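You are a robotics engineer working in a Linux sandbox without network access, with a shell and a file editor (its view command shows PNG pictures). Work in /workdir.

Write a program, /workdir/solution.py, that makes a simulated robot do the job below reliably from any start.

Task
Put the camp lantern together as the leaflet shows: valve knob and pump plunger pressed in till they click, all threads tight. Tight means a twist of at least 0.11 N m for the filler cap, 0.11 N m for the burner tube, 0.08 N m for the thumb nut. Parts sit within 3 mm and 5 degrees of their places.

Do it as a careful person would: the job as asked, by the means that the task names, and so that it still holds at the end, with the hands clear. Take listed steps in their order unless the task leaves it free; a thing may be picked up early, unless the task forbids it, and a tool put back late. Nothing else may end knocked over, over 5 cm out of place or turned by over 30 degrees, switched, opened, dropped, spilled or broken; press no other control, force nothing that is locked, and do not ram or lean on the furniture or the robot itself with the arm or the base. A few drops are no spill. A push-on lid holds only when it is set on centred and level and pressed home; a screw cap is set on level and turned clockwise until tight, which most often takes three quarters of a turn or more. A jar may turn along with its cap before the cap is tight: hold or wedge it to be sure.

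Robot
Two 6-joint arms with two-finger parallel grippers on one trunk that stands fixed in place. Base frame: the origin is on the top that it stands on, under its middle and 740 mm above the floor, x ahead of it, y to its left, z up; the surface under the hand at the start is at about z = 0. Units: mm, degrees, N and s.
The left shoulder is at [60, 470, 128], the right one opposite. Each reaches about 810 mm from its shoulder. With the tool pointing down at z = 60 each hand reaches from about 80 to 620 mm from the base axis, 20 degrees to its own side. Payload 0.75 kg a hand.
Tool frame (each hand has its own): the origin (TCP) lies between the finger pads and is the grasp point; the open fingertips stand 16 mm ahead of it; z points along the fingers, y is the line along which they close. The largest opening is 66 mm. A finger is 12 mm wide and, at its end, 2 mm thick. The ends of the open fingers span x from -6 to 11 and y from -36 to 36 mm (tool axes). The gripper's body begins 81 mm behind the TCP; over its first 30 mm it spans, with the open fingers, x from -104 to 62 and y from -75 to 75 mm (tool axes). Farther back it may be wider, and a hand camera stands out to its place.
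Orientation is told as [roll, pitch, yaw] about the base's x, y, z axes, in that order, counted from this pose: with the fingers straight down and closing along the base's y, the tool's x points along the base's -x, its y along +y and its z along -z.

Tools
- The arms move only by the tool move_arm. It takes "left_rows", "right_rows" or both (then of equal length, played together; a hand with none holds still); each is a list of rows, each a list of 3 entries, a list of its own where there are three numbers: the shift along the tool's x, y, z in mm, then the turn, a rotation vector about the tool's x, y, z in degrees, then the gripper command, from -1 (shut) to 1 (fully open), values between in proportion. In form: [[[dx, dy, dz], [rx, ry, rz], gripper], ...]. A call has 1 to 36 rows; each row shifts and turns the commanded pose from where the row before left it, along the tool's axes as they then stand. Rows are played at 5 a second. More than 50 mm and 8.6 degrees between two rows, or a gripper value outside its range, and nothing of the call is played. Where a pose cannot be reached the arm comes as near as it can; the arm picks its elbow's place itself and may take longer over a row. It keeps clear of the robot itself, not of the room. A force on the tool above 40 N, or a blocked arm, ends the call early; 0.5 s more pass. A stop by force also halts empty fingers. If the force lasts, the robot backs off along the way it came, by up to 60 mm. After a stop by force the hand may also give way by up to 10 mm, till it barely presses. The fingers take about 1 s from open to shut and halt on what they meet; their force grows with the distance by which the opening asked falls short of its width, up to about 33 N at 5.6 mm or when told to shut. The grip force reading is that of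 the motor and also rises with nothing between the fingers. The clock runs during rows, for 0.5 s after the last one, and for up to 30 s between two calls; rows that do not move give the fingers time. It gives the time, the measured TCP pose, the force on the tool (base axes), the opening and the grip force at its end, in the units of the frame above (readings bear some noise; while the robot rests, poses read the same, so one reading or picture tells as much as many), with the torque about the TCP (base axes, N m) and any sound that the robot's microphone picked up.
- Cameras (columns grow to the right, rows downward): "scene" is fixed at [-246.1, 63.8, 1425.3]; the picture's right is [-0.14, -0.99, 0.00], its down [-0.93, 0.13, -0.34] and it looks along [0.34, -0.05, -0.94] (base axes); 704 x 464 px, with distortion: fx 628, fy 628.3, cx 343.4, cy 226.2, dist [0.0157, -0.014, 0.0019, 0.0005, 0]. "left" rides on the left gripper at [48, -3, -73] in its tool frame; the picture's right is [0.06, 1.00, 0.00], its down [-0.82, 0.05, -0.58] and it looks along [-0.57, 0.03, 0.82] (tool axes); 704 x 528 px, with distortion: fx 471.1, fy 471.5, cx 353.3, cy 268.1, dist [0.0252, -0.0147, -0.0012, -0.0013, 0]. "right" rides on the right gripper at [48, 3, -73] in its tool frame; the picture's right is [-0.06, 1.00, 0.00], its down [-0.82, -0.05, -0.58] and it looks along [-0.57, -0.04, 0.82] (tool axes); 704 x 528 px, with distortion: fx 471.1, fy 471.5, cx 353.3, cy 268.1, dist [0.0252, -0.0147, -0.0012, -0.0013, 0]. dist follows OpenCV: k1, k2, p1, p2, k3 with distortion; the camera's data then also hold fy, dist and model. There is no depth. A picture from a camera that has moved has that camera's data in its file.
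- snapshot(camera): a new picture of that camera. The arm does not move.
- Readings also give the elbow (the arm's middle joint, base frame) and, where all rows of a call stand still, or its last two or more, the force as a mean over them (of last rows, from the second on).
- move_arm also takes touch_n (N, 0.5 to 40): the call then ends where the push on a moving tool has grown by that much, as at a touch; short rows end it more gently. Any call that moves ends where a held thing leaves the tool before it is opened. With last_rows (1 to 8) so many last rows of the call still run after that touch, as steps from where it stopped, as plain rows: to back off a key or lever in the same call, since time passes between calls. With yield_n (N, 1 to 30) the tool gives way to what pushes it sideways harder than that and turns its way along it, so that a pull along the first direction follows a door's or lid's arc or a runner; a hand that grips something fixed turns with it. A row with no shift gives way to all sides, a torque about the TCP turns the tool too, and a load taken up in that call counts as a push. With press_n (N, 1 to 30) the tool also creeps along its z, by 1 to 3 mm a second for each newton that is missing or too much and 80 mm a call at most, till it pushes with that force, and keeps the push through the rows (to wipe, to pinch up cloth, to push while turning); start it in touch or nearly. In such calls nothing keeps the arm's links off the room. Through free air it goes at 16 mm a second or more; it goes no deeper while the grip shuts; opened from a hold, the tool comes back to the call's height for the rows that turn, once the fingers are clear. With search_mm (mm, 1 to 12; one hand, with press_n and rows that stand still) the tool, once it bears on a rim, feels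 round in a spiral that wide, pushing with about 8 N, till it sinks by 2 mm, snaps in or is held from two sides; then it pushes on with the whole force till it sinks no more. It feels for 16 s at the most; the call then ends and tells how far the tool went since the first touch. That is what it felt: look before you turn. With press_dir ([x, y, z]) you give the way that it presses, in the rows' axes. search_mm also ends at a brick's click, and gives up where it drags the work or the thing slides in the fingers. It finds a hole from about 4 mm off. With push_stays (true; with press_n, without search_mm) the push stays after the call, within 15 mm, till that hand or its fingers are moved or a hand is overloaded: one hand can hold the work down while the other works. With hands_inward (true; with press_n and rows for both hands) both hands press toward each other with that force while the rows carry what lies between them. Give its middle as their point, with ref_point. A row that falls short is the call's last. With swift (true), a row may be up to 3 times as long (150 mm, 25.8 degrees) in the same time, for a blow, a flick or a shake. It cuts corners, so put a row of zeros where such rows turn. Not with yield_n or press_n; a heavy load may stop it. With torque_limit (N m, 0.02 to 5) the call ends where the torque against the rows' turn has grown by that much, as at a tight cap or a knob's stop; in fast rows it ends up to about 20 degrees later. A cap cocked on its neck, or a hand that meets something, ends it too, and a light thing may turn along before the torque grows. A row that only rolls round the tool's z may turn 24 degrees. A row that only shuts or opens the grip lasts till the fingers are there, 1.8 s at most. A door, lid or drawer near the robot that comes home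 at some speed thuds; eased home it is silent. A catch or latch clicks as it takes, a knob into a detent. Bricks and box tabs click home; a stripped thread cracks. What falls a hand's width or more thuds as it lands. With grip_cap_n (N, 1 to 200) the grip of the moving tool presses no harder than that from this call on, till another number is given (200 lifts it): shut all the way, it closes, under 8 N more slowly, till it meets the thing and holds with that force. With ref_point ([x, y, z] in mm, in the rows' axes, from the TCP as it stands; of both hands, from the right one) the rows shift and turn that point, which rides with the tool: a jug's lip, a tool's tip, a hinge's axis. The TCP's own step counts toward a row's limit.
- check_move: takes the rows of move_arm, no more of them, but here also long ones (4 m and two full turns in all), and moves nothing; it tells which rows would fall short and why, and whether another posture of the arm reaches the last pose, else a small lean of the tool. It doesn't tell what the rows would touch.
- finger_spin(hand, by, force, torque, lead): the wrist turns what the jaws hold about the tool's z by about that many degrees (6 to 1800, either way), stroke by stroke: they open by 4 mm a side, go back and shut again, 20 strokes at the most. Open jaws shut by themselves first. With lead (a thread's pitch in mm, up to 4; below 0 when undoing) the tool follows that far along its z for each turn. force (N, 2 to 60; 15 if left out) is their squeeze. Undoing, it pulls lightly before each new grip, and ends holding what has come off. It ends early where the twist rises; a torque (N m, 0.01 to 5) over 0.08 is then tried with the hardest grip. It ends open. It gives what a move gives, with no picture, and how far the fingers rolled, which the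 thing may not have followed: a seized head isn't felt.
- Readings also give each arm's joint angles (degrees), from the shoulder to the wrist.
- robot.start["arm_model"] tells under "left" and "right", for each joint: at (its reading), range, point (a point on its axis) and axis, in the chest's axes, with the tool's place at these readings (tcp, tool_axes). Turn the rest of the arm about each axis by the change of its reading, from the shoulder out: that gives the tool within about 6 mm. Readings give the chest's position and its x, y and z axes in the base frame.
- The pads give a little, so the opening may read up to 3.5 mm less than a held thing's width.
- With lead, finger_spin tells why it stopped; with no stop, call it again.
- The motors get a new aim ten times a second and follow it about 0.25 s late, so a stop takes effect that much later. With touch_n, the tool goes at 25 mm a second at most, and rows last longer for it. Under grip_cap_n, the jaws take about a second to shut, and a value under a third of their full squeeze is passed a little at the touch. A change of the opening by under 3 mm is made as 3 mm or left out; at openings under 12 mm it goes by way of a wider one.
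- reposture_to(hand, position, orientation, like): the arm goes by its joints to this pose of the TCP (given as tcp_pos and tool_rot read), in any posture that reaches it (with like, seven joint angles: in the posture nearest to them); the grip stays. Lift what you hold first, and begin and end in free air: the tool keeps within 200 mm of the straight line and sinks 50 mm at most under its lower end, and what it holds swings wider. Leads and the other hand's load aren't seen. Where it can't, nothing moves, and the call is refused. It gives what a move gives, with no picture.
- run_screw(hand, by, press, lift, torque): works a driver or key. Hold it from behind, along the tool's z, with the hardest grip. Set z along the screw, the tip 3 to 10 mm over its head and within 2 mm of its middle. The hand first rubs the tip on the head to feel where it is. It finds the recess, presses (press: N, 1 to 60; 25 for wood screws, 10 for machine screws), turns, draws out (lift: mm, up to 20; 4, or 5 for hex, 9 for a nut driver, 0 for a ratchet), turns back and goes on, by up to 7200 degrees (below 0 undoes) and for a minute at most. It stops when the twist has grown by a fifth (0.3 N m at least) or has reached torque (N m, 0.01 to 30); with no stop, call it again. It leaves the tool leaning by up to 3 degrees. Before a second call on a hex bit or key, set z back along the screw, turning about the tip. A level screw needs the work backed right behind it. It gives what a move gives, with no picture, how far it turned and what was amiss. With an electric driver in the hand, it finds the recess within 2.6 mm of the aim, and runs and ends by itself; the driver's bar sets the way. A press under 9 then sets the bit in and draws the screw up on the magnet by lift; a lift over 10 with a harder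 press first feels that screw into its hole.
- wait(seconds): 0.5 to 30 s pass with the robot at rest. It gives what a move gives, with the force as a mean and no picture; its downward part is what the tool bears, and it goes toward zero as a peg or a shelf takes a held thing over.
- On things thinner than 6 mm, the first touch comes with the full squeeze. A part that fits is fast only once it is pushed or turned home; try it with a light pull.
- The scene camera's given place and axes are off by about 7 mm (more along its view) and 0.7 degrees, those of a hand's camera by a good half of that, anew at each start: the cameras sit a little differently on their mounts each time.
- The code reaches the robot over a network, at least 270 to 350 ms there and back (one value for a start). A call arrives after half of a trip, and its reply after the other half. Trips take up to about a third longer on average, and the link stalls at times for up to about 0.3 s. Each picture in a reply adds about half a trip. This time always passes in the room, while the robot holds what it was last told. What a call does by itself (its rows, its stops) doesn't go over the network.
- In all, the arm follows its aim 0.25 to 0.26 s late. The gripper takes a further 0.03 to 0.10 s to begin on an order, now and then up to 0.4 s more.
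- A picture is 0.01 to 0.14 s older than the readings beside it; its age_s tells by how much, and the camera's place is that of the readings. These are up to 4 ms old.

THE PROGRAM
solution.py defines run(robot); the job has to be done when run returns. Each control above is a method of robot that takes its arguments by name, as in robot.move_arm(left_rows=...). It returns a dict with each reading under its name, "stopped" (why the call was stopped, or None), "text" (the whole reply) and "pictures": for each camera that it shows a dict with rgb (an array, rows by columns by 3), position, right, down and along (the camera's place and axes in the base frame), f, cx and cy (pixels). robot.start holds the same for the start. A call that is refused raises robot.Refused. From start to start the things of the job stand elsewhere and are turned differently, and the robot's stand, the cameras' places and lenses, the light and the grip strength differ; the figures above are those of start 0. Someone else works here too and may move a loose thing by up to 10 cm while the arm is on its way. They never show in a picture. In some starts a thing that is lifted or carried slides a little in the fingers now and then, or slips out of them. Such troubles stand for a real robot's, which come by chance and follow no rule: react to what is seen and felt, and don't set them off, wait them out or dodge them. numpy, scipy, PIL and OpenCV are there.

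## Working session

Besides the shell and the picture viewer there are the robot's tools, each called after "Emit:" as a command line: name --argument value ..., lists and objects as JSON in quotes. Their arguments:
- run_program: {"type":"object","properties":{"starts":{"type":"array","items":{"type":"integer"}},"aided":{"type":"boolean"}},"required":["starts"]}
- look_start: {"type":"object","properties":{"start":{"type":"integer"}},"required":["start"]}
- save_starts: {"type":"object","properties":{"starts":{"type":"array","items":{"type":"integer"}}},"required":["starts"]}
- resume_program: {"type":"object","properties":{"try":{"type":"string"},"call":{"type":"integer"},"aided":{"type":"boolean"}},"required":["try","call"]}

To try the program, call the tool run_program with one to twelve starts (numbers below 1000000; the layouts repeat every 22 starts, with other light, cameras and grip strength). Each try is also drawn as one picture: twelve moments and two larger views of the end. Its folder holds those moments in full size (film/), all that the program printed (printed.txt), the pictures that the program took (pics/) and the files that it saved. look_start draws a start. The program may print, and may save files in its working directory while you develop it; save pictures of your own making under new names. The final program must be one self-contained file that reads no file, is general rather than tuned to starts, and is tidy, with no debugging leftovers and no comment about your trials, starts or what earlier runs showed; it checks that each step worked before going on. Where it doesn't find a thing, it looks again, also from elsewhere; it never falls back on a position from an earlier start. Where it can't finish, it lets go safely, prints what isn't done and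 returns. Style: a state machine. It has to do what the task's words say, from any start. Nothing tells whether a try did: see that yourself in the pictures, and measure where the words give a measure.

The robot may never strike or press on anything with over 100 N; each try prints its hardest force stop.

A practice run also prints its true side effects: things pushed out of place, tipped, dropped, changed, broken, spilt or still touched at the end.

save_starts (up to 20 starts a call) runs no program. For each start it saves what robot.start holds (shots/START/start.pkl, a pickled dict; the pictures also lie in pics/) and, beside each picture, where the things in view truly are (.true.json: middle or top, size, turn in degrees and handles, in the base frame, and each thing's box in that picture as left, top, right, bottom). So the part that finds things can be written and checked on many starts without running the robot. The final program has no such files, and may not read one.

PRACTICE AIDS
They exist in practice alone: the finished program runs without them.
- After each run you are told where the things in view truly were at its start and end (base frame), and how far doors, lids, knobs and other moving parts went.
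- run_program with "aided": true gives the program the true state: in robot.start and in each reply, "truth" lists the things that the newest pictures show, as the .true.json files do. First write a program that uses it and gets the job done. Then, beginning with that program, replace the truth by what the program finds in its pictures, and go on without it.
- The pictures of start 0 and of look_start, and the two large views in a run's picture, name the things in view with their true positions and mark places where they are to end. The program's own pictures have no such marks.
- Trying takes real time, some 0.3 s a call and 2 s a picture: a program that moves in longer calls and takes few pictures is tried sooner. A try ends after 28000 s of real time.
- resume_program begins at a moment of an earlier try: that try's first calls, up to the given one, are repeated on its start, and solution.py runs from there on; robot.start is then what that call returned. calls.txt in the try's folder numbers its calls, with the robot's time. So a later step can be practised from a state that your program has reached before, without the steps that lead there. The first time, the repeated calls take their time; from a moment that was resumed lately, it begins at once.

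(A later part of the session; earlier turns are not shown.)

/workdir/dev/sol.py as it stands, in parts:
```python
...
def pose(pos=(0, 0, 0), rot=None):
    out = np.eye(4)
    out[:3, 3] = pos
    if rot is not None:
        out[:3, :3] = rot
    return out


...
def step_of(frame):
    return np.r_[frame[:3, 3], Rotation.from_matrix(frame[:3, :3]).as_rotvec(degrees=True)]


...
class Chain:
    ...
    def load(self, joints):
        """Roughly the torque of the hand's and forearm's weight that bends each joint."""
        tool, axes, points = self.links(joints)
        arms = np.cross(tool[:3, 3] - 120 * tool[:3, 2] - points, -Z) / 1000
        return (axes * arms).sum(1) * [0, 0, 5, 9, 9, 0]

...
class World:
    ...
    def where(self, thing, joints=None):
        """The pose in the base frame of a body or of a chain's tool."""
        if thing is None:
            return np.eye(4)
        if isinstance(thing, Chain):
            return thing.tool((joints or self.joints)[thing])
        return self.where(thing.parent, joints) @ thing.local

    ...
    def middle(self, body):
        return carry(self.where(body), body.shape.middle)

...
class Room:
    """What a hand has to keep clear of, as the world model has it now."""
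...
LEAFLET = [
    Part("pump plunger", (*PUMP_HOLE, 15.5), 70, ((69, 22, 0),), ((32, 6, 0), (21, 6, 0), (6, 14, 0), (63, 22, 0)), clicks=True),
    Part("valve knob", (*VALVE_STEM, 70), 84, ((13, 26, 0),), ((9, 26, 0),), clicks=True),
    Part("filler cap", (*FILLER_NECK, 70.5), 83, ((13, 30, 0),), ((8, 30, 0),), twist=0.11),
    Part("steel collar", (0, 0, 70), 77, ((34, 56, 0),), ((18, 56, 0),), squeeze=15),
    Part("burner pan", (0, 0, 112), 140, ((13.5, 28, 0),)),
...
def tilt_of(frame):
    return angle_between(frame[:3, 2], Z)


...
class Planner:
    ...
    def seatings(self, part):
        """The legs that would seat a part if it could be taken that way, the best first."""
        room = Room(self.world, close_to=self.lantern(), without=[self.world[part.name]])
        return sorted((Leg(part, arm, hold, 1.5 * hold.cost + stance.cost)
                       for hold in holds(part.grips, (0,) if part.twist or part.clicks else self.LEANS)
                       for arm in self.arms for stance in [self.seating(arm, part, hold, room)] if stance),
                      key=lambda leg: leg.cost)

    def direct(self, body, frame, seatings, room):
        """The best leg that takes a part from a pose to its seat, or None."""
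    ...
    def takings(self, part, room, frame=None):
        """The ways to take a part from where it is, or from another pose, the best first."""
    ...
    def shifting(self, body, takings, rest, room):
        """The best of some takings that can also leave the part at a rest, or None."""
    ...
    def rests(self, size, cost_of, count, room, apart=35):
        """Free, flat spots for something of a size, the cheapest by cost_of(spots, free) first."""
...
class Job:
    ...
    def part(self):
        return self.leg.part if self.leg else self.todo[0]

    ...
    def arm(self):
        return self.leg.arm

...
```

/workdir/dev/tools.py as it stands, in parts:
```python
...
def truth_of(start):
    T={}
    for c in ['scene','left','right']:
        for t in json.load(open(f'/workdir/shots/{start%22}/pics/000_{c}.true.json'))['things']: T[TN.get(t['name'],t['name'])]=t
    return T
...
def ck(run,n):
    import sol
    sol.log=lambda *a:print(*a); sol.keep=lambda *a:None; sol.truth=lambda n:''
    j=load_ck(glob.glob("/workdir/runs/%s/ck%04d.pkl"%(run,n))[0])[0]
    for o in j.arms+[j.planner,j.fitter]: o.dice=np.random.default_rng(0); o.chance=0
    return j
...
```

```bash
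cd /workdir && grep -vE "sink|pivot|post|   try|track|aligned|lowered|stroke" runs/026_start48/log.txt | sed -E 's/^ *//; s/ +/ /g' | awk '$1>255' | grep -vE "== (approach|pick|leave|check|tighten|snug|deliver|carry|insert|recover)|entered|gripped" | cut -c1-150 | head -90
```

```text
257 438s == plan pump plunger 697s
389 609s !! TROUBLE it does not go on
391 613s == plan pump plunger 876s
391 613s == unload pump plunger 876s
391 613s == set_down pump plunger 876s
402 631s set down [1.0 -1.0 0.6 -0.6 -0.8 -0.5]
407 638s == plan pump plunger 893s
407 638s leg pump plunger right 1.35 [-0.0 0.0 76.0 0.0 180.0 0.0] rest False
555 834s !! TROUBLE it does not go on
557 838s == plan pump plunger 1093s
650 968s !! TROUBLE the lantern is not where it was
652 972s == plan pump plunger 1230s
655 980s search tank 1 True [233.0, -30.0] z[0.0, 140.0] y-82.0 t0
655 980s == unload pump plunger 1238s
655 980s == set_down pump plunger 1238s
665 996s set down [1.2 0.6 -0.1 0.3 -1.1 0.2]
670 1003s == plan pump plunger 1255s
670 1003s leg pump plunger right 1.50 [-0.0 0.0 76.0 0.0 180.0 0.0] rest False
705 1060s sound (snap)
708 1064s inserted [-0.6 -1.6 -1.6 1.2] [240.0, -82.0] z[15.0, 90.0] y129.0 t1 [233.0, -30.0] z[0.0, 140.0] y-82.0 t0
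712 1071s == push_home pump plunger 1309s
716 1071s checked [-0.2 -1.3 -1.1 1.0] [240.0, -83.0] z[15.0, 90.0] y129.0 t0 [233.0, -30.0] z[0.0, 140.0] y-82.0 t0
716 1071s == plan valve knob 1315s
716 1071s leg valve knob left 10.11 [-0.0 0.0 24.0 0.0 180.0 0.0] [345.0 20.0 0.0] False
729 1100s == set_down valve knob 1335s
739 1116s set down [-0.6 -0.3 0.5 0.5 -0.2 -0.5]
744 1123s == plan valve knob 1353s
744 1123s leg valve knob right 3.66 [-0.0 0.0 20.0 0.0 180.0 0.0] rest False
788 1195s inserted [-0.4 -0.4 0.9 2.3] [180.0, -37.0] z[71.0, 92.0] y-161.0 t2 [233.0, -30.0] z[0.0, 140.0] y-82.0 t0
792 1202s == push_home valve knob 1423s
799 1217s 10 [-0.7 1.3 15.1] ()
800 1220s sound (snap)
800 1220s 20 [-1.4 1.4 13.9] (snap)
806 1228s checked [-0.3 -0.2 0.1 0.1] [180.0, -37.0] z[70.0, 90.0] y-161.0 t0 [233.0, -30.0] z[0.0, 140.0] y-82.0 t0
806 1228s == plan filler cap 1447s
806 1228s leg filler cap left 2.00 [-0.0 0.0 20.0 0.0 180.0 0.0] rest False
846 1290s inserted [-1.2 0.4 3.7 0.7] [227.0, 22.0] z[74.0, 93.0] y17.0 t0 [234.0, -30.0] z[0.0, 140.0] y-82.0 t0
853 1303s regrip [-0.3 0.1 3.1 0.4] [227.0, 22.0] z[73.0, 92.0] y-143.0 t0 [234.0, -31.0] z[0.0, 140.0] y-83.0 t0
864 1327s regrip [-0.2 0.1 1.4 0.5] [227.0, 22.0] z[72.0, 91.0] y-82.0 t0 [234.0, -31.0] z[0.0, 140.0] y-83.0 t0
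875 1344s snug (0.03 0.04 0.03) ()
879 1352s snug (0.19 0.26 0.40) ()
885 1358s checked [-0.2 0.4 -0.2 0.2] [225.0, 26.0] z[70.0, 89.0] y14.0 t0 [229.0, -27.0] z[0.0, 140.0] y-85.0 t0
885 1358s == plan tank 1561s
899 1388s == slide_tank tank 1579s
900 1390s haul [0.1 -7.4 0.1 0.6 -0.5 0.3] 1
901 1391s haul [0.4 -7.8 -0.1 0.7 0.2 0.3] 2
902 1393s haul [-0.3 13.4 0.0 -0.5 0.2 -0.6] 3
906 1399s == plan tank 1588s
912 1411s == slide_tank tank 1599s
913 1413s haul [1.1 14.0 -0.3 -0.9 -0.2 -1.4] 1
914 1415s haul [0.0 -0.1 -0.5 -0.5 0.1 0.3] 1
918 1421s == plan tank 1608s
932 1444s == slide_tank tank 1624s
936 1450s == plan tank 1628s
944 1465s == slide_tank tank 1640s
948 1471s == plan tank 1645s
955 1485s == slide_tank tank 1656s
959 1491s == plan tank 1661s
959 1491s == plan steel collar 1661s
959 1491s leg steel collar left 1.57 [-0.0 0.0 41.0 0.0 180.0 0.0] rest False
1001 1562s inserted [-1.5 -0.4 -1.2 3.2] [235.0, -28.0] z[70.0, 113.0] y120.0 t0 [234.0, -28.0] z[0.0, 140.0] y-85.0 t0
1007 1568s checked [0.7 -0.5 0.0 0.7] [235.0, -28.0] z[70.0, 112.0] y120.0 t0 [234.0, -28.0] z[0.0, 140.0] y-85.0 t0
1007 1568s == plan burner pan 1731s
1007 1568s leg burner pan right 1.24 [-0.0 0.0 20.5 0.0 180.0 0.0] rest False
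1052 1643s inserted [-0.2 -0.1 4.7 0.6] [234.0, -29.0] z[115.0, 131.0] y-42.0 t1 [234.0, -28.0] z[0.0, 140.0] y-85.0 t0
1058 1650s checked [0.3 -0.2 0.9 0.4] [234.0, -29.0] z[112.0, 126.0] y-42.0 t0 [234.0, -28.0] z[0.0, 140.0] y-85.0 t0
1058 1650s == plan burner tube 1805s
1058 1650s leg burner tube left 11.71 [-0.0 0.0 79.0 0.0 180.0 0.0] [330.0 -15.0 0.0] False
1071 1674s == set_down burner tube 1821s
1081 1689s set down [-0.0 0.4 -1.2 0.6 -0.3 -0.4]
1086 1697s == plan burner tube 1839s
1086 1697s leg burner tube right 4.63 [-0.0 0.0 79.0 0.0 180.0 0.0] rest False
1127 1762s inserted [-1.5 -1.0 3.4 1.8] [234.0, -28.0] z[130.0, 260.0] y-34.0 t0 [234.0, -28.0] z[0.0, 140.0] y-85.0 t0
1134 1775s regrip [-0.2 0.4 3.5 0.2] [234.0, -28.0] z[129.0, 259.0] y-164.0 t0 [234.0, -28.0] z[0.0, 140.0] y-85.0 t0
1152 1806s regrip [-0.1 0.2 2.3 0.2] [234.0, -28.0] z[128.0, 258.0] y-100.0 t0 [234.0, -28.0] z[0.0, 140.0] y-85.0 t0
1165 1832s regrip [-0.1 -0.5 1.2 0.2] [235.0, -28.0] z[127.0, 257.0] y-39.0 t0 [235.0, -28.0] z[0.0, 140.0] y-86.0 t0
1177 1855s regrip [-0.1 -0.6 -0.0 0.2] [234.0, -26.0] z[126.0, 256.0] y20.0 t0 [234.0, -26.0] z[0.0, 140.0] y-88.0 t0
1199 1885s snug (0.09 0.12 0.12 0.13 0.16 0.11 0.19 0.10 0.20 0.10 0.16 0.18 0.09 0.16) ()
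1205 1893s checked [0.3 -0.8 -1.5 0.3] [234.0, -26.0] z[126.0, 256.0] y-48.0 t0 [234.0, -26.0] z[0.0, 140.0] y-88.0 t0
1205 1893s == plan mesh mantle 2011s
1205 1893s leg mesh mantle left 12.77 [7.0 0.0 15.0 -0.0 -90.0 -0.0] rest True
1219 1923s == hand_over mesh mantle 2033s
1269 2013s inserted [0.3 -0.6 7.9 1.0] [234.0, -27.0] z[154.0, 199.0] y172.0 t180 [234.0, -26.0] z[0.0, 140.0] y-88.0 t0
1275 2020s checked [0.2 -0.3 -0.1 0.2] [234.0, -26.0] z[146.0, 191.0] y172.0 t180 [234.0, -26.0] z[0.0, 140.0] y-88.0 t0
1275 2020s == plan lantern globe 2127s
1275 2020s leg lantern globe right 6.29 [-1.8 42.5 99.8 0.0 165.0 0.0] rest False
1288 2046s !! TROUBLE the right arm fell short: stopped in row 7 (right hand): the held thing left the tool; the commanded pose is now the measured on
1292 2054s == plan lantern globe 2147s
1298 2064s search lantern globe 3 True [373.0, -128.0] z[6.0, 106.0] y-2.0 t0
1298 2064s leg lantern globe right 6.31 [-1.8 42.5 99.8 0.0 165.0 0.0] rest False
```

```bash
cd /workdir && cat src/85_eyes.py src/84_find.py
```

```text
# ----------------------------------------------------------------------- looking

class Eyes:
    """Keeps the world model true to the pictures."""

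    # Where each camera looks to see the whole work area: x, y, heading, slant from the vertical.
    TOURS = {"right": [(300, -110, 10, 15), (340, -30, 55, 35), (330, -60, 85, 35), (240, -220, 75, 25),
                       (330, -250, 80, 25), (360, -380, 40, 25), (410, -360, 0, 28), (250, -350, 0, 5)],
             "left": [(300, 290, -30, 10), (230, 190, 0, 5), (430, 230, 0, 28), (420, 150, -35, 30),
                      (340, 130, -80, 28), (220, 190, -80, 25), (230, 40, -75, 32), (320, -40, -80, 40),
                      (320, -20, -40, 35)]}
    PLAINEST_FIRST = ["green board", "blue board", "lantern hood", "burner pan", "globe guard", "burner tube",
                      "plunger stand", "valve knob", "filler cap", "steel collar", "thumb nut", "mesh mantle",
                      "pump plunger", "lantern globe"]
    SEEN, CLEARLY = 0.3, 0.55       # scores of a thing that is where it is thought to be
    FAINT = {"lantern globe": 0.55, "globe guard": 0.7, "tank": 0.8}

    def __init__(self, world, arms):
        self.world, self.arms, self.finder = world, arms, Finder(world)
        self.tank = world["tank"]
        self.lost, self.missed, self.doubted = set(), set(), collections.Counter()
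        self.variety = {arm: itertools.cycle([(0, 0), (12, 5), (-12, 0), (0, 10), (20, 0)]) for arm in arms}

    # Getting pictures.

    def viewpoint(self, arm, room, target, heading, slant, distances=(320, 390)):
        """Joint angles at which the camera looks at a target, slanting toward a heading, or None."""
        camera = arm.chain.given_mount
        tool = hand_pose((0, 0, 0), heading, 35 - slant)
        sight = tool[:3, :3] @ camera[:3, :3] @ unit(np.array([0, -0.15, 1]))
        for distance in distances:
            goal = pose(target - distance * sight - carry(tool, camera[:3, 3])) @ tool
            joints = arm.chain.joints_for(goal)
            if joints is not None and norm(goal[:3, 3]) > 225 and room.clearance(arm.chain, goal, arm.OPEN, arm.held) > 22:
                return joints
        return None

    def tour(self, arm, stops):
        """Pictures from those of some stops that the hand can get to."""
        arm.other.travel(arm.other.park, rest=0)
        room, views = Room(self.world), []
        swerve, dip = next(self.variety[arm])
        for x, y, heading, slant in stops:
            joints = self.viewpoint(arm, room, np.array([x, y, 20.0]), heading + swerve, slant + dip)
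            if joints is not None:
                arm.travel(joints, rest=2)
                views.append(arm.look())
        return views

    def post(self, arm, target, keep_from, merit=lambda eye: 1):
        """Bring a hand to where it best sees a spot from the side, clear of some points; says if it could."""
        def worth(option):
            slant, swerve = option
            sight = (turn(Z * (arm.heading_to(target) + swerve)) @ turn(Y * -slant))[:3, 2]
            return merit(target + 330 * sight) * (1 - abs(slant - 58) / 120 - abs(swerve) / 400)

        room = Room(self.world, extra=keep_from)
        for slant, swerve in sorted(itertools.product((58, 48, 68, 38), range(-60, 61, 15)), key=worth, reverse=True):
            joints = self.viewpoint(arm, room, target, arm.heading_to(target) + swerve, slant, (300, 345, 400))
            if joints is not None and strain(joints) < 5:
                log("post", slant, swerve, worth((slant, swerve)), joints)
                arm.travel(joints, rest=2)
                return True
        return False

    def witness_merit(self, holder, frame):
        """Rates places for a second camera by how well it would see the foot of a held part at a pose.

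        It should look across the line of the holder's own camera.
        """
        world, shape = self.world, holder.held.shape
        tool = frame @ inverse(holder.held.local)
        foot = thinned(np.flatnonzero((shape.skin[:, 2] < 15) & (abs(shape.normals[:, 2]) < 0.5)), 60)
        points, normals = carry(frame, shape.skin[foot]), shape.normals[foot] @ frame[:3, :3].T
        screens = [(body.shape, inverse(world.where(body))) for body in [self.tank] + world.riding_on(self.tank)
                   if not body.shape.clear] + [(Hand(holder.opening), inverse(tool))]

        def merit(eye):
            front = points[normals @ (eye - frame[:3, 3]) > 0]
            hidden = np.any([screen.hides(carry(back, eye), carry(back, front)) for screen, back in screens], axis=0)
            across = abs(unit((eye - frame[:3, 3]) * [1, 1, 0]) @ tool[:3, 1])
            return (1.1 - hidden.mean()) * (0.5 + across)
        return merit

    # Finding things.

    def survey(self):
        """Look over the whole table, find the things and calibrate both arms by them."""
        self.identify(*(self.tour(arm, self.TOURS[arm.side]) for arm in self.arms))

    def identify(self, right, left):
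        world = self.world
        for views in (right, left):
            world.find_fingers(views)
        if not self.finder.find(self.tank, right, alone=True):
            raise Trouble("the tank is not to be seen")
        for view in sorted(left, key=lambda view: -world.score([view], self.tank)[1])[:3]:
            world.fit([view], [self.tank], (10, 6, 4))
        for name in self.PLAINEST_FIRST:
            self.finder.find(world[name], right + left)
        world.forget()
        world.fit(right + left, [None] + world.known(), (3, 2), search=False)
        if world["burner tube"].known and tilt_of(world.where(world["burner tube"])) < 20:
            world.pegs = carry(world.where(world["burner tube"]), TUBE_PEG.corners())
        log({body.name[-6:]: "%.2f" % world.score(right + left, body)[0] for body in world.known()})

    def find(self, body, everywhere=True):
        """Look for a thing round where it last was, then all over the table; says if it was found."""
        self.lost.discard(body)
        if body.known:
            spot = self.world.middle(body)
            for arm in sorted(self.arms, key=lambda arm: norm((spot - arm.chain.shoulder)[:2]) + 150 * bool(arm.held)):
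                stops = [(*spot[:2], arm.heading_to(spot) + swerve, slant)
                         for swerve, slant in ((-45, 32), (0, 25), (45, 32))]
                if self.search(body, self.tour(arm, stops), everywhere=False):
                    return True
        if everywhere:
            views = [view for arm in self.arms for view in self.tour(arm, self.TOURS[arm.side])]
            if self.search(body, views):
                return True
        self.missed.add(body)
        return False

    def search(self, body, views, everywhere=True):
        for view in views:
            self.world.fit([view], self.landmarks([view], [body]), (4, 2.5, 2))
        found = bool(views) and self.finder.find(body, views, everywhere)
        log("search", body.name, len(views), found, truth(body.name))
        keep(self.world, views[:3])
        return found

    # Following things.

    def landmarks(self, views, but):
        return [body for body in self.world.known() if body not in but and not body.held
                and self.world.score(views, body)[0] > self.SEEN]

    def track(self, views, doubts, *groups):
        """Fit groups of things to views after loosening some by their doubts, more so if need be.

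        Says for each group whether it is there or out of sight. A fit that the views do not
        bear out is taken back.
        """
        world, bodies = self.world, [body for group in groups for body in group]
        bodies += self.landmarks(views, bodies)
        before, tries = world.save(), []
        for scale in (1, 4):
            for body, doubt in doubts.items():
                world.loosen(body, scale * np.array(doubt))
            world.fit(views, bodies)
            scores = [score if seen > 0.15 else 1 for score, seen in (world.joint_score(views, group) for group in groups)]
            log("track", groups[0][0].name, scale, scores, [world.joint_score(views, group)[1] for group in groups])
            tries.append((sum(scores) - 0.01 * scale, scores, world.save()))
            keep(world, views * (scale == 1))
            self.rewind(before, views)
            if min(scores) > self.CLEARLY:
                break
        _, scores, state = max(tries, key=lambda each: each[0])
        there = [self.convincing(group, score) for group, score in zip(groups, scores)]
        if all(there):
            world.restore(state)
        return there

    def convincing(self, group, score):
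        """Whether a score will do. Less is asked of glass and wire, and of what has often been doubted."""
        first = group[0]
        wanted = max(self.SEEN, 0.44 - 0.04 * self.doubted[first]) if len(group) == 1 else self.SEEN
        if score > wanted * self.FAINT.get(first.name, 1):
            return True
        self.doubted[first] += 1
        return False

    def play(self, body):
        """How far a thing may have strayed from its estimate unseen."""
        if body is self.tank:
            return np.array((2, 2, 0, 0, 0, 1.5))
        return np.array((1.5, 1.5, 1.5, 3, 3, 3) if body.held else (1.5, 1.5, 0.3, 1, 1, 2))

    def find_pivot(self, views, body):
        """A part that bears on a rim swivels about the line between the fingers; try such swivels."""
        world, before, tries = self.world, self.world.save(), []
        lever = norm(carry(body.local, body.shape.hull)[:, ::2] - (0, 8), axis=1).max()
        for k in range(-5, 6):
            body.local = turned_about(body.local, Z * 8, turn(Y * k * np.clip(4 / lever / RAD, 2.5, 8)))
            local = body.local
            world.loosen(body, (1, 1, 1, 2, 2, 2))
            world.fit(views, [body], (6, 3), search=False)
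            tries.append((world.score(views, body)[0] - 0.004 * abs(k) - 0.02 * (k != 0), k, local))
            self.rewind(before, views)
        log("pivot", np.array([100 * each[0] for each in tries]).round().astype(int).tolist(), max(tries)[1])
        body.local = max(tries)[2]

    def rewind(self, state, views):
        self.world.restore(state)
        for view in views:
            view.slip = np.zeros(6)

    def write_off(self, body):
        """Take a thing for lost, somewhere near the spot under its last place."""
        self.world.put(body, pose(self.world.middle(body) * [1, 1, 0]), np.zeros(6))
        self.lost.add(body)

    def confirm(self, arm, body, doubt=1.0):
        """Whether a thing is about where it should be; takes note of others that are gone."""
        view = arm.look()
        group = [body] + self.world.riding_on(body)
        if not self.track([view], {body: doubt * self.play(body)}, group)[0]:
            if not body.held:
                self.lost.add(body)
            return False
        for other in self.world.riding_on(None):
            score, seen = self.world.joint_score([view], [other] + self.world.riding_on(other))
            if seen > 0.6 and score < 0.15 and other not in self.missed and not other.shape.flat:
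                self.lost.add(other)
        return True

    def in_hand(self, arm, pushed=False):
        """Learn how a thing sits in the fingers; says whether it is there."""
        views = [arm.look()]
        if pushed:
            self.find_pivot(views, arm.held)
        return self.track(views, {arm.held: self.play(arm.held)}, [arm.held])[0]

    def at_lantern(self, arms, body, doubt, slid, pushed=False):
        """Follow a part and the lantern, which may have slid; says whether the part is there."""
        lantern = [each for each in [self.tank] + self.world.riding_on(self.tank) if each is not body]
        views = [arm.look() for arm in arms]
        if pushed:
            self.find_pivot(views, body)
        doubts = {body: doubt, self.tank: (slid, slid, 0, 0, 0, slid)}
        part_there, lantern_there = self.track(views, doubts, [body], lantern)
        if not lantern_there:
            self.lost.add(self.tank)
            raise Trouble("the lantern is not where it was")
        return part_there


# ---------------------------------------------------------------------- searching

class Finder:
    """Searches the table for a thing by its outline and colours in several views."""

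    TABLE = np.array([(x, y) for x in range(150, 571, 60) for y in range(-540, 421, 60)])
    FOUND, PLAIN = 0.36, 0.52       # the least score of a thing taken as found, and one that ends the search
    ORIGIN = np.zeros(3)

    def __init__(self, world):
        self.world = world

    def postures(self, body):
        """The ways a thing may rest at the origin, in groups, the likeliest first."""
        shape = body.shape
        if shape.flat:
            return [[turn(Z * yaw) for yaw in (0, -6, 6)], [turn(Z * yaw) for yaw in range(12, 170, 6)]]
        if body.name in ("tank", "plunger stand"):
            return [[pose()]]
        step = 10 if shape.height > 3 * shape.radius else 20
        lying = [lying_pose(shape, self.ORIGIN, heading) for heading in range(0, 360, step)]
        groups = [[pose()], lying, [upturned_pose(shape, self.ORIGIN)]]
        if shape.either_way:
            return [groups[0], lying[:len(lying) // 2]]
        return [groups[1], groups[0], groups[2]] if body.name == "pump plunger" else groups

    def tinted(self, view, shape, points):
        """Whether a view has all of a shape's telling colours about some points."""
        pixels = view.project(carry(inverse(self.world.camera(view)), points))
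        (left, top), (right, bottom) = np.clip([pixels.min(0), pixels.max(0)], 0, view.size - 1).astype(int)
        return all((view.colours[letter].reshape(view.free.shape)[top:bottom + 1, left:right + 1] > 100).sum() > 20
                   for letter in set(shape.colours) - {"-"})

    def before_leaflet(self, spots):
        """The leaflet stands behind the green board, and its drawings are not to be taken for parts."""
        board = self.world["green board"]
        return (spots[:, 1] < -130) | (spots[:, 0] < (self.world.middle(board)[0] + 183 if board.known else 530))

    def likelihood(self, body, spots, home):
        """Things stay near where they were, and what lies beyond the blue board is no part."""
        board, near = self.world["blue board"], 1.0
        if home is not None:
            near = 1 - 0.3 * ramp(norm(spots[..., :2] - home[:2], axis=-1), 200, 400)
        if not board.known or body.shape.flat or body.name == "tank":
            return near
        x, y, _ = self.world.middle(board)
        return near * np.where((spots[..., 1] < y - 165) | ((spots[..., 1] < -130) & (spots[..., 0] > x + 170)), 0.75, 1)

    def home(self, body):
        """Where a thing last was, or else the board on which it should be laid out."""
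        board = self.world["blue board" if body.shape.radius > 40 else "green board"]
        if body.known:
            return self.world.middle(body)
        return self.world.middle(board) if board.known and body.shape.radius < 70 else None

    def candidates(self, body, views, postures, tiles, home):
        """The best guess on each tile of the table, as (merit, pose)."""
        world, shape = self.world, body.shape
        room = Room(world, without=[body])
        step, blur = (6, 4.0) if shape.radius > 70 else (3, 1.8)
        shifts, found, size = grid(30, step), [], 0.7 * min(shape.radius, shape.height)
        side = round(np.sqrt(len(shifts)))
        others = [(inverse(world.where(other)), other.shape.distance if other.name == "tank" else
                   other.shape.outer_distance) for other in world.known()
                  if other is not body and not (other.held or shape.flat or other.shape.flat)]
        box = np.array(list(itertools.product((-40, 40), (-40, 40), (0, min(shape.height, 2 * shape.radius)))))
        cameras = {view: inverse(world.camera(view)) for view in views}
        for tile in tiles:
            spots = np.c_[tile + shifts, room.floor(tile + shifts) * (not shape.flat)]
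            anchor = spots[len(spots) // 2]
            shares = {view: view.shows(view.project(carry(back, anchor + postures[0][:3, 3] + thinned(shape.hull, 40))))
                      .mean() / norm(carry(back, anchor)) for view, back in cameras.items()}
            best = [view for view in sorted(views, key=shares.get, reverse=True)[:3] if shares[view] > 0]
            if not any(shape.flat or self.tinted(view, shape, np.vstack([box + anchor, spots[::20]])) for view in best):
                continue
            vacant = np.all([distance(carry(back, spots + size * Z)) > size / 2 for back, distance in others], axis=0) & self.before_leaflet(spots)
            guesses = []
            for posture in postures:
                total = seen = 0
                for view in best:
                    sketch = Sketch(view, shape, cameras[view] @ pose(anchor) @ posture)
                    moves = ((spots - anchor) @ cameras[view][:3, :3].T).astype(np.float32)[:, None]
                    score, share = sketch.judge(lambda points: view.project(
                        carry(sketch.seen_at, points).astype(np.float32) + moves), 70, blur)
                    score = score.astype(np.float32).reshape(side, side)
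                    total = total + (0.5 * score + 0.5 * cv2.dilate(score, None)).ravel() * share
                    seen = seen + share
                merit = vacant * self.likelihood(body, spots, home) * total / (seen + 0.3)
                guesses.append((merit.max(), pose(spots[merit.argmax()]) @ posture))
            found.append(max(guesses, key=lambda guess: guess[0]))
        return found

    def shortlist(self, guesses, shape):
        """The poses of the few best guesses that lie apart."""
        kept, least = [], max([0.1] + [0.6 * merit for merit, _ in guesses])
        for merit, frame in sorted(guesses, key=lambda guess: -guess[0]):
            if merit > least and all(norm((frame - other)[:2, 3]) > shape.radius / 2 for other in kept):
                kept.append(frame)
        return kept[:3]

    def variants(self, body, frame):
        """Poses to start a fit from, with their doubts: a thing may be perched on a board's edge."""
        shape, spot = body.shape, frame[:2, 3]
        if shape.flat or body.name == "tank":
            return [(frame, (5, 5, 0.05, 0.02, 0.02, 4))]
        if 50 < tilt_of(frame) < 130:
            return [(frame, (3, 3, 0.5, 1, 1, 6)), (frame, (3, 3, 3, 5, 5, 6))]
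        for back, board in Room(self.world, without=[body]).boards:
            near = carry(back, np.c_[spot + [(0, 0), (1, 0), (0, 1)], np.zeros(3)])
            outside, *beside = board.rim_distance(near)
            if -5 < outside < shape.radius + 3:
                tilt = np.arctan2(board.height, shape.radius + max(outside, 0))
                lean = turn(np.cross(Z, unit(np.r_[np.subtract(beside, outside), 0])) * tilt / RAD)
                posture = pose(-np.r_[spot, 0]) @ frame
                posture[2, 3] = shape.height * (tilt_of(frame) > 90)
                return [(pose((*spot, height)) @ rotation @ posture, (3, 3, 1.5, 4, 4, 0)) for height, rotation in
                        ((0, pose()), (board.height, pose()), (shape.radius * np.sin(tilt), lean))]
        return [(frame, (3, 3, 0.3, 0.5, 0.5, 0))]

    def best_yaw(self, body, views):
        """Turn the tank till its neck, stem and pump hole agree with the views."""
        world, frame = self.world, self.world.where(body)
        views = [view for view in views if world.score([view], body)[1] > 0.5]
        marks = [(FITTINGS, pose())] + [(other.shape, other.local) for other in world.riding_on(body)
                                        if norm(other.local[:2, 3]) > 20]
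        scores = [sum(np.multiply(*Sketch(view, shape, inverse(world.camera(view)) @ frame @ turn(Z * yaw) @ local,
                                          spacing=3).judge(blur=1.8))[0] for view in views for shape, local in marks)
                  for yaw in range(0, 360, 4)]
        world.put(body, frame @ turn(Z * 4 * np.argmax(scores)), (3, 3, 0.05, 0.02, 0.02, 3))

    def try_pose(self, body, views, frame, doubt):
        """Fit a thing from a starting pose; gives its score."""
        world = self.world
        world.put(body, frame, doubt)
        views = [view for view in views if world.score([view], body)[1] > 0.25]
        if body.name == "tank":
            for view in views:
                world.fit([view], [body], (10, 6, 4))
            self.best_yaw(body, views)
        if views:
            world.fit(views, [body])
        score, seen = world.score(views, body)
        return score * min(1, seen / 0.5)

    def find(self, body, views, everywhere=True, alone=False):
        """Search the whole table, or round a thing's last place; says whether it was found."""
        world, best = self.world, (self.FOUND, None)
        before = world.save(), [view.slip for view in views]

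        def rewind(state, slips):
            world.restore(state)
            for view, slip in zip(views, slips):
                view.slip = slip

        home = self.home(body)
        tiles = self.TABLE if everywhere else self.TABLE[abs(self.TABLE - home[:2]).max(1) < 150]
        for postures in self.postures(body):
            guesses = [guess for some in ([[view] for view in views] if alone else [views])
                       for guess in self.candidates(body, some, postures, tiles, home)]
            for frame, doubt in (variant for guess in self.shortlist(guesses, body.shape)
                                 for variant in self.variants(body, guess)):
                order = sorted(views, key=lambda view: off_centre(inverse(world.camera(view)) @ frame))
                score = self.try_pose(body, order[:6], frame, doubt) * self.likelihood(body, frame[:3, 3], home)
                log("   try", body.name, max(g[0] for g in guesses), score, world.middle(body), tilt_of(world.where(body)))
                if score > best[0] + (0.025 if best[1] else 0):
                    best = score, (world.save(), [view.slip for view in views])
                rewind(*before)
            if best[0] > self.PLAIN:
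                break
        if best[1]:
            rewind(*best[1])
        return best[1] is not None


def off_centre(seen_at):
    """How poorly a camera is placed to see something."""
    return norm(seen_at[:3, 3]) / 8 + angle_between(seen_at[:3, 3], Z)
```

```bash
cd /workdir && grep -vE "sink|pivot|post|   try|track|aligned|lowered|stroke" runs/026_start48/log.txt | sed -E 's/^ *//; s/ +/ /g' | awk '$1>1440' | cut -c1-150 | head -24; ls runs/026_start48 | grep -vE "^(ck|o[0-9])"; cat dev/t24.py; grep -h "snug" runs/026_start*/log.txt | grep -v "==" | awk 'NF>7' | sed -E 's/^ *//; s/ +/ /g' | cut -c1-120
```

```text
1445 2306s gripped 50.50 [-0.1 0.5 0.6 -0.0 -0.2 0.4]
1446 2309s == deliver lantern hood 2370s
1447 2309s == carry lantern hood 2371s
1449 2319s == insert lantern hood 2378s
1471 2346s entered [-0.1 0.2 35.3 3.7] [235.0, -24.0] z[245.0, 282.0] y-84.0 t4 [234.0, -26.0] z[0.0, 140.0] y-88.0 t0
1477 2360s inserted [-0.4 -1.0 2.3 0.2] [235.0, -26.0] z[217.0, 246.0] y-82.0 t1 [234.0, -26.0] z[0.0, 140.0] y-88.0 t0
1477 2360s == leave lantern hood 2430s
1481 2366s == check lantern hood 2433s
1483 2366s checked [0.1 -0.7 0.3 0.3] [235.0, -26.0] z[216.0, 241.0] y-82.0 t0 [234.0, -26.0] z[0.0, 140.0] y-88.0 t0
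1483 2366s == plan thumb nut 2437s
1483 2366s !! TROUBLE no hand can take it where it lies
1483 2366s == recover thumb nut 2437s
1483 2366s == plan thumb nut 2437s
1490 2384s search thumb nut 3 True [462.0, 206.0] z[-2.0, 35.0] y44.0 t25
1490 2384s !! TROUBLE no hand can take it where it lies
1490 2384s == recover thumb nut 2450s
1490 2384s == plan thumb nut 2450s
1496 2398s search thumb nut 3 True [462.0, 206.0] z[-2.0, 35.0] y44.0 t25
1496 2398s !! TROUBLE no hand can take it where it lies
1496 2398s == recover thumb nut 2461s
1496 2398s == plan thumb nut 2461s
1502 2412s search thumb nut 3 True [462.0, 206.0] z[-2.0, 35.0] y44.0 t25
1502 2412s !! TROUBLE no hand can take it where it lies
1502 2412s == recover thumb nut 2471s
calls.log
calls.txt
film
film.png
log.txt
pics
printed.txt
solution.py
from tools import *
for st in (4,21):
    w,arms,T=true_world(st); P=Planner(w,arms,1); F=Planner(w,arms,0); tank=w['tank']; w.put(tank,P.station().rest,[1]*6)
    for part in LEAFLET[:-1]: w.put(w[part.name],P.seat(part),[1]*6,tank)
    part=LEAFLET[-1]; b=w[part.name]; room=Room(w,(),[b]); print(st,'nut at',w.where(b)[:3,3])
    S=F.seatings(part); print('seatings',[(l.arm.side,round(l.cost,1)) for l in S]); tk=F.takings(part,room); print('takings',[(l.arm.side[0],round(180-tilt_of(l.hold.frame)),round(l.cost)) for l in tk])
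    for c in (F.for_both,F.for_right):
        print([(tuple(s[:2].astype(int).tolist()),int(bool(F.direct(b,pose(s),S,room))),int(bool(F.shifting(b,tk,pose(s),room)))) for s in F.rests(12,c,12,room)])
617 1058s snug (0.08 0.17 0.10 0.14 0.15 0.05 0.16 0.12 0.12 0.11 0.14 0.17 0.10 0.17) ()
1199 1885s snug (0.09 0.12 0.12 0.13 0.16 0.11 0.19 0.10 0.20 0.10 0.16 0.18 0.09 0.16) ()
592 1013s snug (0.18 0.10 0.17 0.06 0.18 0.15 0.14 0.14 0.11 0.16 0.09 0.16 0.10 0.15) ()
354 651s snug (0.04 0.05 0.08 0.05 0.04 0.03) ()
376 685s snug (0.04 0.16 0.22 0.22) ()
643 1098s snug (0.16 0.07 0.17 0.10 0.15 0.12 0.12 0.13 0.10 0.15 0.08 0.14 0.11 0.12) ()
349 657s snug (-0.00 0.09 0.14 0.18 0.20 0.35) ()
647 1158s snug (0.14 0.14 0.15 0.09 0.21 0.09 0.12 0.11 0.11 0.17 0.08 0.19 0.12 0.18) ()
709 1245s snug (0.15 0.14 0.12 0.11 0.18 0.13 0.15 0.12 0.17 0.13 0.17 0.15 0.15 0.18) ()
1049 1855s snug (0.09 0.03 0.05 0.02) ()
493 841s snug (0.11 0.11 0.18 0.12 0.18 0.07 0.18 0.14 0.14 0.12 0.11 0.12 0.09 0.14) ()
933 1608s snug (0.10 0.04 0.06 0.00) ()
496 880s snug (0.04 0.02 0.06 0.02 0.03 0.04) ()
520 915s snug (0.05 0.17 0.13 0.12 0.14 -0.00 0.07 0.05 0.05 0.06) ()
545 952s snug (0.16 0.18 0.15 0.14 0.16 0.13 0.21 0.12 0.17 0.12 0.20) ()
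889 1559s snug (0.06 0.05 0.01 0.02) ()
927 1623s snug (0.11 0.06 0.05 0.07 0.00 0.01 0.05) ()
947 1654s snug (0.02 0.11 0.06 0.06 0.07 0.03 0.02 -0.00) ()
997 1742s snug (0.07 0.00 0.06 0.07 0.05 0.03 -0.02) ()
932 1527s snug (0.10 0.11 0.14 0.12 0.17 0.10 0.20 0.12 0.19 0.14 0.12 0.16 0.12 0.15) ()
```

```bash
cd /workdir && cat dev/inline.py; python -c "
import json
d=json.load(open('shots/0/pics/000_scene.true.json'))
print([k for k in d]); 
for t in d['things']:
    if 'tube' in t['name'] or 'cap' in t['name'] or 'tank' in t['name']: print(t)
"; tail -5 runs/026_start53/printed.txt | cut -c1-600; tail -3 runs/026_start53/calls.txt | cut -c1-300
```

```text
# ---- development logging (not part of the final program)
import os, pickle, time, traceback, resource
TN={'lantern tank':'tank','green parts board':'green board','blue parts board':'blue board'}
class Spy:
    def __init__(s,r): s.r=r; s.start=r.start; s.Refused=r.Refused; s.n=0; s.truth={}; s.clock=0; s.logf=open('calls.log','w'); s.take(r.start)
    def take(s,rep):
        for t in rep.get('truth') or []: s.truth[TN.get(t['name'],t['name'])]=t
        s.clock=rep.get('clock',s.clock)
    def __getattr__(s,k):
        def f(**a):
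            s.n+=1; rep=getattr(s.r,k)(**a); s.take(rep); tx=rep.get('text','')
            s.logf.write('%d %s %s\n   %s\n'%(s.n,k,{x:(len(y) if 'rows' in x else y) for x,y in a.items()},tx.replace('\n',' | ') if k!='snapshot' else '')); s.logf.flush()
            if 'heard' in tx: log('   sound',re.findall(r"heard: (.*)",tx))
            if 'leant' in tx: log('!! LEANT',re.findall(r".*leant.*",tx))
            return rep
        return f
def fmt(x):
    if isinstance(x,(float,np.floating)): return '%.2f'%x
    if isinstance(x,np.ndarray): return '['+' '.join('%.1f'%v for v in x.ravel())+']'
    if isinstance(x,(list,tuple)): return '('+' '.join(map(fmt,x))+')'
    return str(x).replace('\n',' | ')
def log(*a):
    LOGF.write('%4d %5.0fs '%(SPY.n,SPY.clock)+' '.join(map(fmt,a))+'\n'); LOGF.flush()
def overlay(w,v):
    im=(255*(v.image.clip(0,255)/255)**.75).astype(np.uint8)[:,:,::-1].copy()
    P=[v.project(carry(inverse(v.chain.mount),finger_edges(v.opening)[0]))]
    for b in w.known():
        s=w.sketch(v,b)
        if s: P.append(s.pixels[v.shows(s.pixels)])
    for x in np.vstack(P):
        if abs(x).max()<3000: cv2.circle(im,(int(x[0]*8+.5),int(x[1]*8+.5)),6,(255,0,255),-1,cv2.LINE_AA,3)
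    return cv2.rotate(im,cv2.ROTATE_180)
def keep(w,vs):
    for v in vs: cv2.imwrite('o%04d%s.jpg'%(v.n,v.chain.side[0]),overlay(w,v),[1,80])
def truth(n):
    t=SPY.truth.get(n)
    return t and '%s z%s y%s t%s'%(t['centre'][:2],t['foot_top_z'],t['yaw'],t.get('tilt',0))
class _P(pickle.Pickler):
    def persistent_id(s,o):
        if isinstance(o,Shape): return ('shape',[n for n,x in SHAPES.items() if x is o][0])
        if isinstance(o,Part): return ('part',o.name)
        if type(o).__name__ in('Spy','FakeRobot'): return ('robot',0)
        if isinstance(o,itertools.cycle): return ('cycle',0)
        if isinstance(o,type) and globals().get(o.__name__) is o and o.__module__==__name__: return ('class',o.__name__)
class _U(pickle.Unpickler):
    def persistent_load(s,p):
        return globals()[p[1]] if p[0]=='class' else SHAPES[p[1]] if p[0]=='shape' else {q.name:q for q in [TANK]+LEAFLET}[p[1]] if p[0]=='part' else itertools.cycle([(0,0),(12,5),(-12,0)]) if p[0]=='cycle' else None
STATES='survey plan approach pick slide_tank deliver hand_over unload set_down carry insert leave push_home tighten snug unscrew tap_down check recover give_up inspect finish'.split()
def run(robot):
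    global SPY,LOGF
    SPY=Spy(robot); LOGF=open('log.txt','w'); t0=time.time()
    look=Arm.look
    def look2(self): v=look(self); v.n=SPY.n; return v
    Arm.look=look2
    if CFG.get('resume'):
        job,name,SPY.n=_U(open('/workdir/runs/%s/ck%04d.pkl'%CFG['resume'],'rb')).load()
        for a in job.arms: a.robot=SPY
    else: job,name=Job(SPY),'survey'
    def wrap(n):
        f=getattr(Job,n)
        def g(self):
            if n not in('survey','snug','finish') and not os.path.exists('ck%04d.pkl'%SPY.n): _P(open('ck%04d.pkl'%SPY.n,'wb')).dump((self,n,SPY.n))
            if n=='plan' and self.todo and self.todo[0].name==CFG.get('stop'): return None
            if n in CFG.get('hook',{}) and CFG['hook'][n](self)=='stop': return None
            log('==',n,self.todo[0].name if self.todo else '','%.0fs'%(time.time()-t0))
            try: return f(self)
            except Trouble as e: log('!! TROUBLE',e); raise
            except Exception: log('!! TROUBLE BUG',traceback.format_exc()[-700:]); raise
        setattr(Job,n,g)
    for n in STATES:
        if hasattr(Job,n): wrap(n)
    try: job.run(getattr(job,name))
    except Exception: log(traceback.format_exc()); print(traceback.format_exc()[-400:])
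    u=resource.getrusage(resource.RUSAGE_SELF)
    print('calls',SPY.n,'real %.0f cpu %.0f MB %d'%(time.time()-t0,u.ru_utime,u.ru_maxrss/1e3),'left',[p.name for p in job.todo][:1])
CFG={}
['time_s', 'things']
{'name': 'lantern tank', 'centre': [283.0, -91.0, 70.0], 'size': [150.0, 150.0, 140.0], 'yaw': -22.0, 'tilt': 0, 'foot_top_z': [0.0, 140.0], 'box': [348, 176, 413, 244]}
{'name': 'filler cap', 'centre': [290.0, 174.0, 16.0], 'size': [30.0, 30.0, 19.0], 'yaw': 61.0, 'tilt': 0, 'foot_top_z': [6.0, 25.0], 'box': [262, 216, 276, 231]}
{'name': 'burner tube', 'centre': [360.0, 80.0, 71.0], 'size': [24.0, 24.0, 130.0], 'yaw': -90.0, 'tilt': 0, 'foot_top_z': [6.0, 136.0], 'box': [300, 170, 310, 198]}
The lantern is put together.
calls 975 real 1776 cpu 188 MB 323 left []
973 1677.2 s snapshot
974 1681.5 s move_arm
975 1685.2 s move_arm
```

```bash
cd /workdir && cat src/20_shapes.py | sed -n '150,231p'; grep -n "tube" runs/026_start53/log.txt | grep -E "regrip|inserted|checked" | cut -c1-150 | head; awk '$1>=540 && $1<=600' runs/026_start53/log.txt | grep -E "stroke|snug|regrip|gripped" | cut -c1-160
```

```text
    def edges(self, eye, spacing):
        found = [solid.edges(eye, spacing) for solid in self.solids]
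        points, directions = (np.vstack(part) for part in zip(*found))
        seen = ~self.hides(eye, points)
        return points[seen], directions[seen]

    def hides(self, eye, points):
        return np.any([solid.hides(eye, points) for solid in self.solids], axis=0)

    def distance(self, points):
        return np.min([solid.distance(points) for solid in self.solids], axis=0)

    def rim_distance(self, points):
        """For a board, how far outside its rim points are, seen from above."""
        return (abs(points[:, :2]) - self.solids[0].half).max(1)

    def outer_distance(self, points):
        """A lower bound on the distance from the cylinder that holds the shape."""
        return np.maximum(norm(points[:, :2], axis=1) - self.radius,
                          abs(points[:, 2] - self.height / 2) - self.height / 2)


# Colour letters: Green, bLue, Brass, Red, Steel or white, Dark, wOod, leaTher, "-" for any.
PUMP_HOLE, FILLER_NECK, VALVE_STEM = (53, 0), (-53, 0), (0, -54)
SHAPES = {
    "tank": Shape(
        75, 140,
        Lathe([(0, 0), (75, 0), (75, 61), (73, 66.5), (69.4, 70), (25, 70), (25, 75), (22.5, 77),
               (9, 77), (9, 112), (4, 112), (4, 139), (3, 140), (0, 140)],
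              "-GGGGGGGBBBBB", soft=(2, 3, 6, 10, 11, 12)),
        Lathe([(0, 70), (9.8, 70), (9.8, 81.5), (8.5, 83), (7.2, 83), (0, 83)], "-BBB-",
              soft=(2, 3), at=FILLER_NECK),
        Lathe([(0, 70), (4, 70), (4, 83), (3, 84), (0, 84)], "-BBB", soft=(2, 3), at=VALVE_STEM),
        Lathe([(8, 70.1), (7.6, 70.1), (0, 70.1)], "-D", at=PUMP_HOLE)),
    "pump plunger": Shape(
        11, 75,
        Lathe([(0, 0), (5.6, 0), (7, 1.8), (7, 11.3), (3, 11.3), (3, 47.7), (7, 47.7), (7, 57),
               (11, 57), (11, 73.5), (9.5, 75), (0, 75)], "TTTTSSSDDDD", soft=(1, 2, 9, 10))),
    "valve knob": Shape(
        13, 20, Lathe([(0, 0), (13, 0), (13, 18), (11, 20), (0, 20)], "RRRR")),
    "filler cap": Shape(
        15, 19, Lathe([(0, 0), (15, 0), (15, 17), (13, 19), (0, 19)], "BBBB")),
    "steel collar": Shape(
        28, 42, Lathe([(25.3, 1), (25.3, 0), (28, 0), (28, 42), (25.3, 42), (25.3, 1)], "-SSS-"),
        either_way=True),
    "burner pan": Shape(
        56, 14,
        Lathe([(4.6, 0), (56, 0), (56, 11.5), (53.6, 11.5), (53.6, 2.5), (40, 2.5), (40, 6), (38, 6),
               (38, 2.5), (14, 2.5), (14, 14), (4.6, 14), (4.6, 1)], "SSSSSSSSSSS-", soft=(6, 8))),
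    "burner tube": Shape(
        12, 130,
        Lathe([(0, 0), (12, 0), (12, 20), (7, 20), (7, 83.5), (5.3, 86), (3.2, 86), (3.2, 129),
               (2, 130), (0, 130)], "BBBBBBBBB", soft=(5, 6, 7, 8))),
    "mesh mantle": Shape(
        17, 45,
        Lathe([(7.5, 1), (7.5, 0), (14, 0), (17, 8), (17, 37), (14, 45), (7.5, 45), (7.5, 1)],
              "-SSSSS-", soft=(3, 4)), either_way=True),
    "lantern globe": Shape(
        44, 100, Lathe([(41, 0), (44, 0), (44, 100), (41, 100), (41, 1)], "----"),
        clear=True, either_way=True),
    "globe guard": Shape(
        51, 94,
        Lathe([(47.7, 81), (47.7, 80), (51, 80), (51, 94), (47.7, 94), (47.7, 81)], "-SSSS"),
        Lathe([(47.7, 0), (51, 0), (51, 14), (47.7, 14), (47.7, 1)], "SSSS"), either_way=True),
    "lantern hood": Shape(
        64, 25,
        Lathe([(3.8, 0), (64, 0), (64, 3), (26, 11), (26, 22), (23, 25), (3.8, 25), (3.8, 1)],
              "-GGGGG-", soft=(1,))),
    "thumb nut": Shape(
        12, 25,
        Lathe([(0, 0), (12, 0), (12, 15), (10.8, 20), (7.5, 23.6), (3.5, 25), (0, 25)], "BBBBBB",
              soft=(3, 4, 5))),
    "plunger stand": Shape(
        13.5, 18, Lathe([(7.6, 0), (13.5, 0), (13.5, 18), (7.6, 18), (7.6, 1)], "OOO-")),
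    "green board": Shape(156, 6, Plate(220, 220, 6, "G")),
    "blue board": Shape(209, 6, Plate(290, 300, 6, "L")),
}
FITTINGS = Shape(75, 84, *SHAPES["tank"].solids[1:])
TUBE_PEG = Lathe([(0, 0), (4, 0), (4, 7), (4, 14), (0, 14)], "OOOO")


 541   929s regrip [0.0 0.3 2.3 0.3] [322.0, -112.0] z[128.0, 258.0] y132.0 t0 [322.0, -112.0] z[0.0, 140.0] y-167.0 t0
 551   945s gripped 12.80 [1.2 -0.7 0.2 -0.1 -0.1 0.0]
 552   951s stroke 756.55 False 0.04 0.03 ()
 558   960s regrip [0.1 0.0 1.2 0.2] [322.0, -112.0] z[127.0, 257.0] y-167.0 t0 [322.0, -112.0] z[0.0, 140.0] y-167.0 t0
 563   970s gripped 12.80 [-0.3 -0.9 0.1 -0.2 0.1 0.0]
 564   975s stroke 1055.19 False 0.02 0.03 ()
 570   984s regrip [0.1 -0.0 0.1 0.3] [323.0, -112.0] z[126.0, 256.0] y-106.0 t0 [323.0, -112.0] z[0.0, 140.0] y-167.0 t0
 577   996s gripped 12.80 [-0.5 -0.4 -0.4 -0.2 -0.2 -0.4]
 578   998s stroke 1094.29 True -0.12 0.02 ()
 578   998s == snug burner tube 1091s
 592  1013s snug (0.18 0.10 0.17 0.06 0.18 0.15 0.14 0.14 0.11 0.16 0.09 0.16 0.10 0.15) ()
```

```bash
cd /workdir/dev && cat > t26.py <<'EOF'
from tools import *
job=ck('026_start48',1483)
w=job.world; F=job.fitter; part=LEAFLET[-1]; b=w[part.name]; room=Room(w,(),[b])
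print('nut',step_of(w.where(b)),tilt_of(w.where(b)),'tank',step_of(w.where(job.tank)),'foot',room.leaflet_foot, 'board',w.middle(w['green board']))
for P in (job.planner,F):
    S=P.seatings(part); print('seatings',[(l.arm.side,round(l.cost,1)) for l in S]); tk=P.takings(part,room); print('takings',[(l.arm.side[0],round(180-tilt_of(l.hold.frame)),round(l.cost)) for l in tk])
    for c in (F.for_both,F.for_right):
        print([(tuple(s[:2].astype(int).tolist()),int(bool(P.direct(b,pose(s),S,room))),int(bool(P.shifting(b,tk,pose(s),room)))) for s in P.rests(12,c,12,room)])
print(truth_of(4)['thumb nut'])
job=ck('026_start48',1490); w=job.world; b=w[part.name]; print('nut',step_of(w.where(b)),tilt_of(w.where(b)))
EOF
OMP_NUM_THREADS=1 python t26.py; ls ../runs/026_start48/o149*
```

```text
nut [456.07 201.57   6.16  -0.24  25.2   -0.08] 25.20495436448976 tank [232.1  -30.61  -0.05   0.02  -0.08 -87.54] foot 513.4540783805116 board [343.45 245.39   3.12]
seatings []
takings [('l', 15, 6), ('l', 30, 7), ('l', 30, 7), ('l', 15, 8), ('l', 45, 8), ('l', 45, 8), ('l', 45, 9), ('l', 45, 9)]
[((310, 30), 0, 1), ((230, 70), 0, 1), ((330, 0), 0, 1), ((280, 55), 0, 1), ((345, 35), 0, 1), ((365, 5), 0, 1), ((315, 65), 0, 1), ((335, -35), 0, 1), ((260, 90), 0, 1), ((370, -30), 0, 1), ((350, 70), 0, 1), ((380, 40), 0, 1)]
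[((345, -210), 0, 0), ((150, -210), 0, 0), ((305, -210), 0, 0), ((380, -205), 0, 0), ((190, -210), 0, 0), ((265, -210), 0, 0), ((360, -175), 0, 0), ((325, -180), 0, 0), ((225, -205), 0, 0), ((415, -210), 0, 0), ((155, -175), 0, 0), ((285, -180), 0, 0)]
seatings []
takings [('l', 15, 6), ('l', 30, 7), ('l', 30, 7), ('l', 15, 8), ('l', 45, 8), ('l', 45, 8), ('l', 45, 9), ('l', 45, 9)]
[((310, 30), 0, 1), ((230, 70), 0, 1), ((330, 0), 0, 1), ((280, 55), 0, 1), ((345, 35), 0, 1), ((365, 5), 0, 1), ((315, 65), 0, 1), ((335, -35), 0, 1), ((260, 90), 0, 1), ((370, -30), 0, 1), ((350, 70), 0, 1), ((380, 40), 0, 1)]
[((345, -210), 0, 0), ((150, -210), 0, 0), ((305, -210), 0, 0), ((380, -205), 0, 0), ((190, -210), 0, 0), ((265, -210), 0, 0), ((360, -175), 0, 0), ((325, -180), 0, 0), ((225, -205), 0, 0), ((415, -210), 0, 0), ((155, -175), 0, 0), ((285, -180), 0, 0)]
{'name': 'thumb nut', 'centre': [462.0, 206.0, 16.0], 'size': [24.0, 24.0, 25.0], 'yaw': 44.0, 'tilt': 25, 'foot_top_z': [-2.0, 35.0]}
nut [455.56 201.47   5.23   0.8   26.81   0.14] 26.818632962088348
../runs/026_start48/o1490l.jpg
../runs/026_start48/o1492l.jpg
../runs/026_start48/o1494l.jpg
../runs/026_start48/o1496l.jpg
../runs/026_start48/o1498l.jpg
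```

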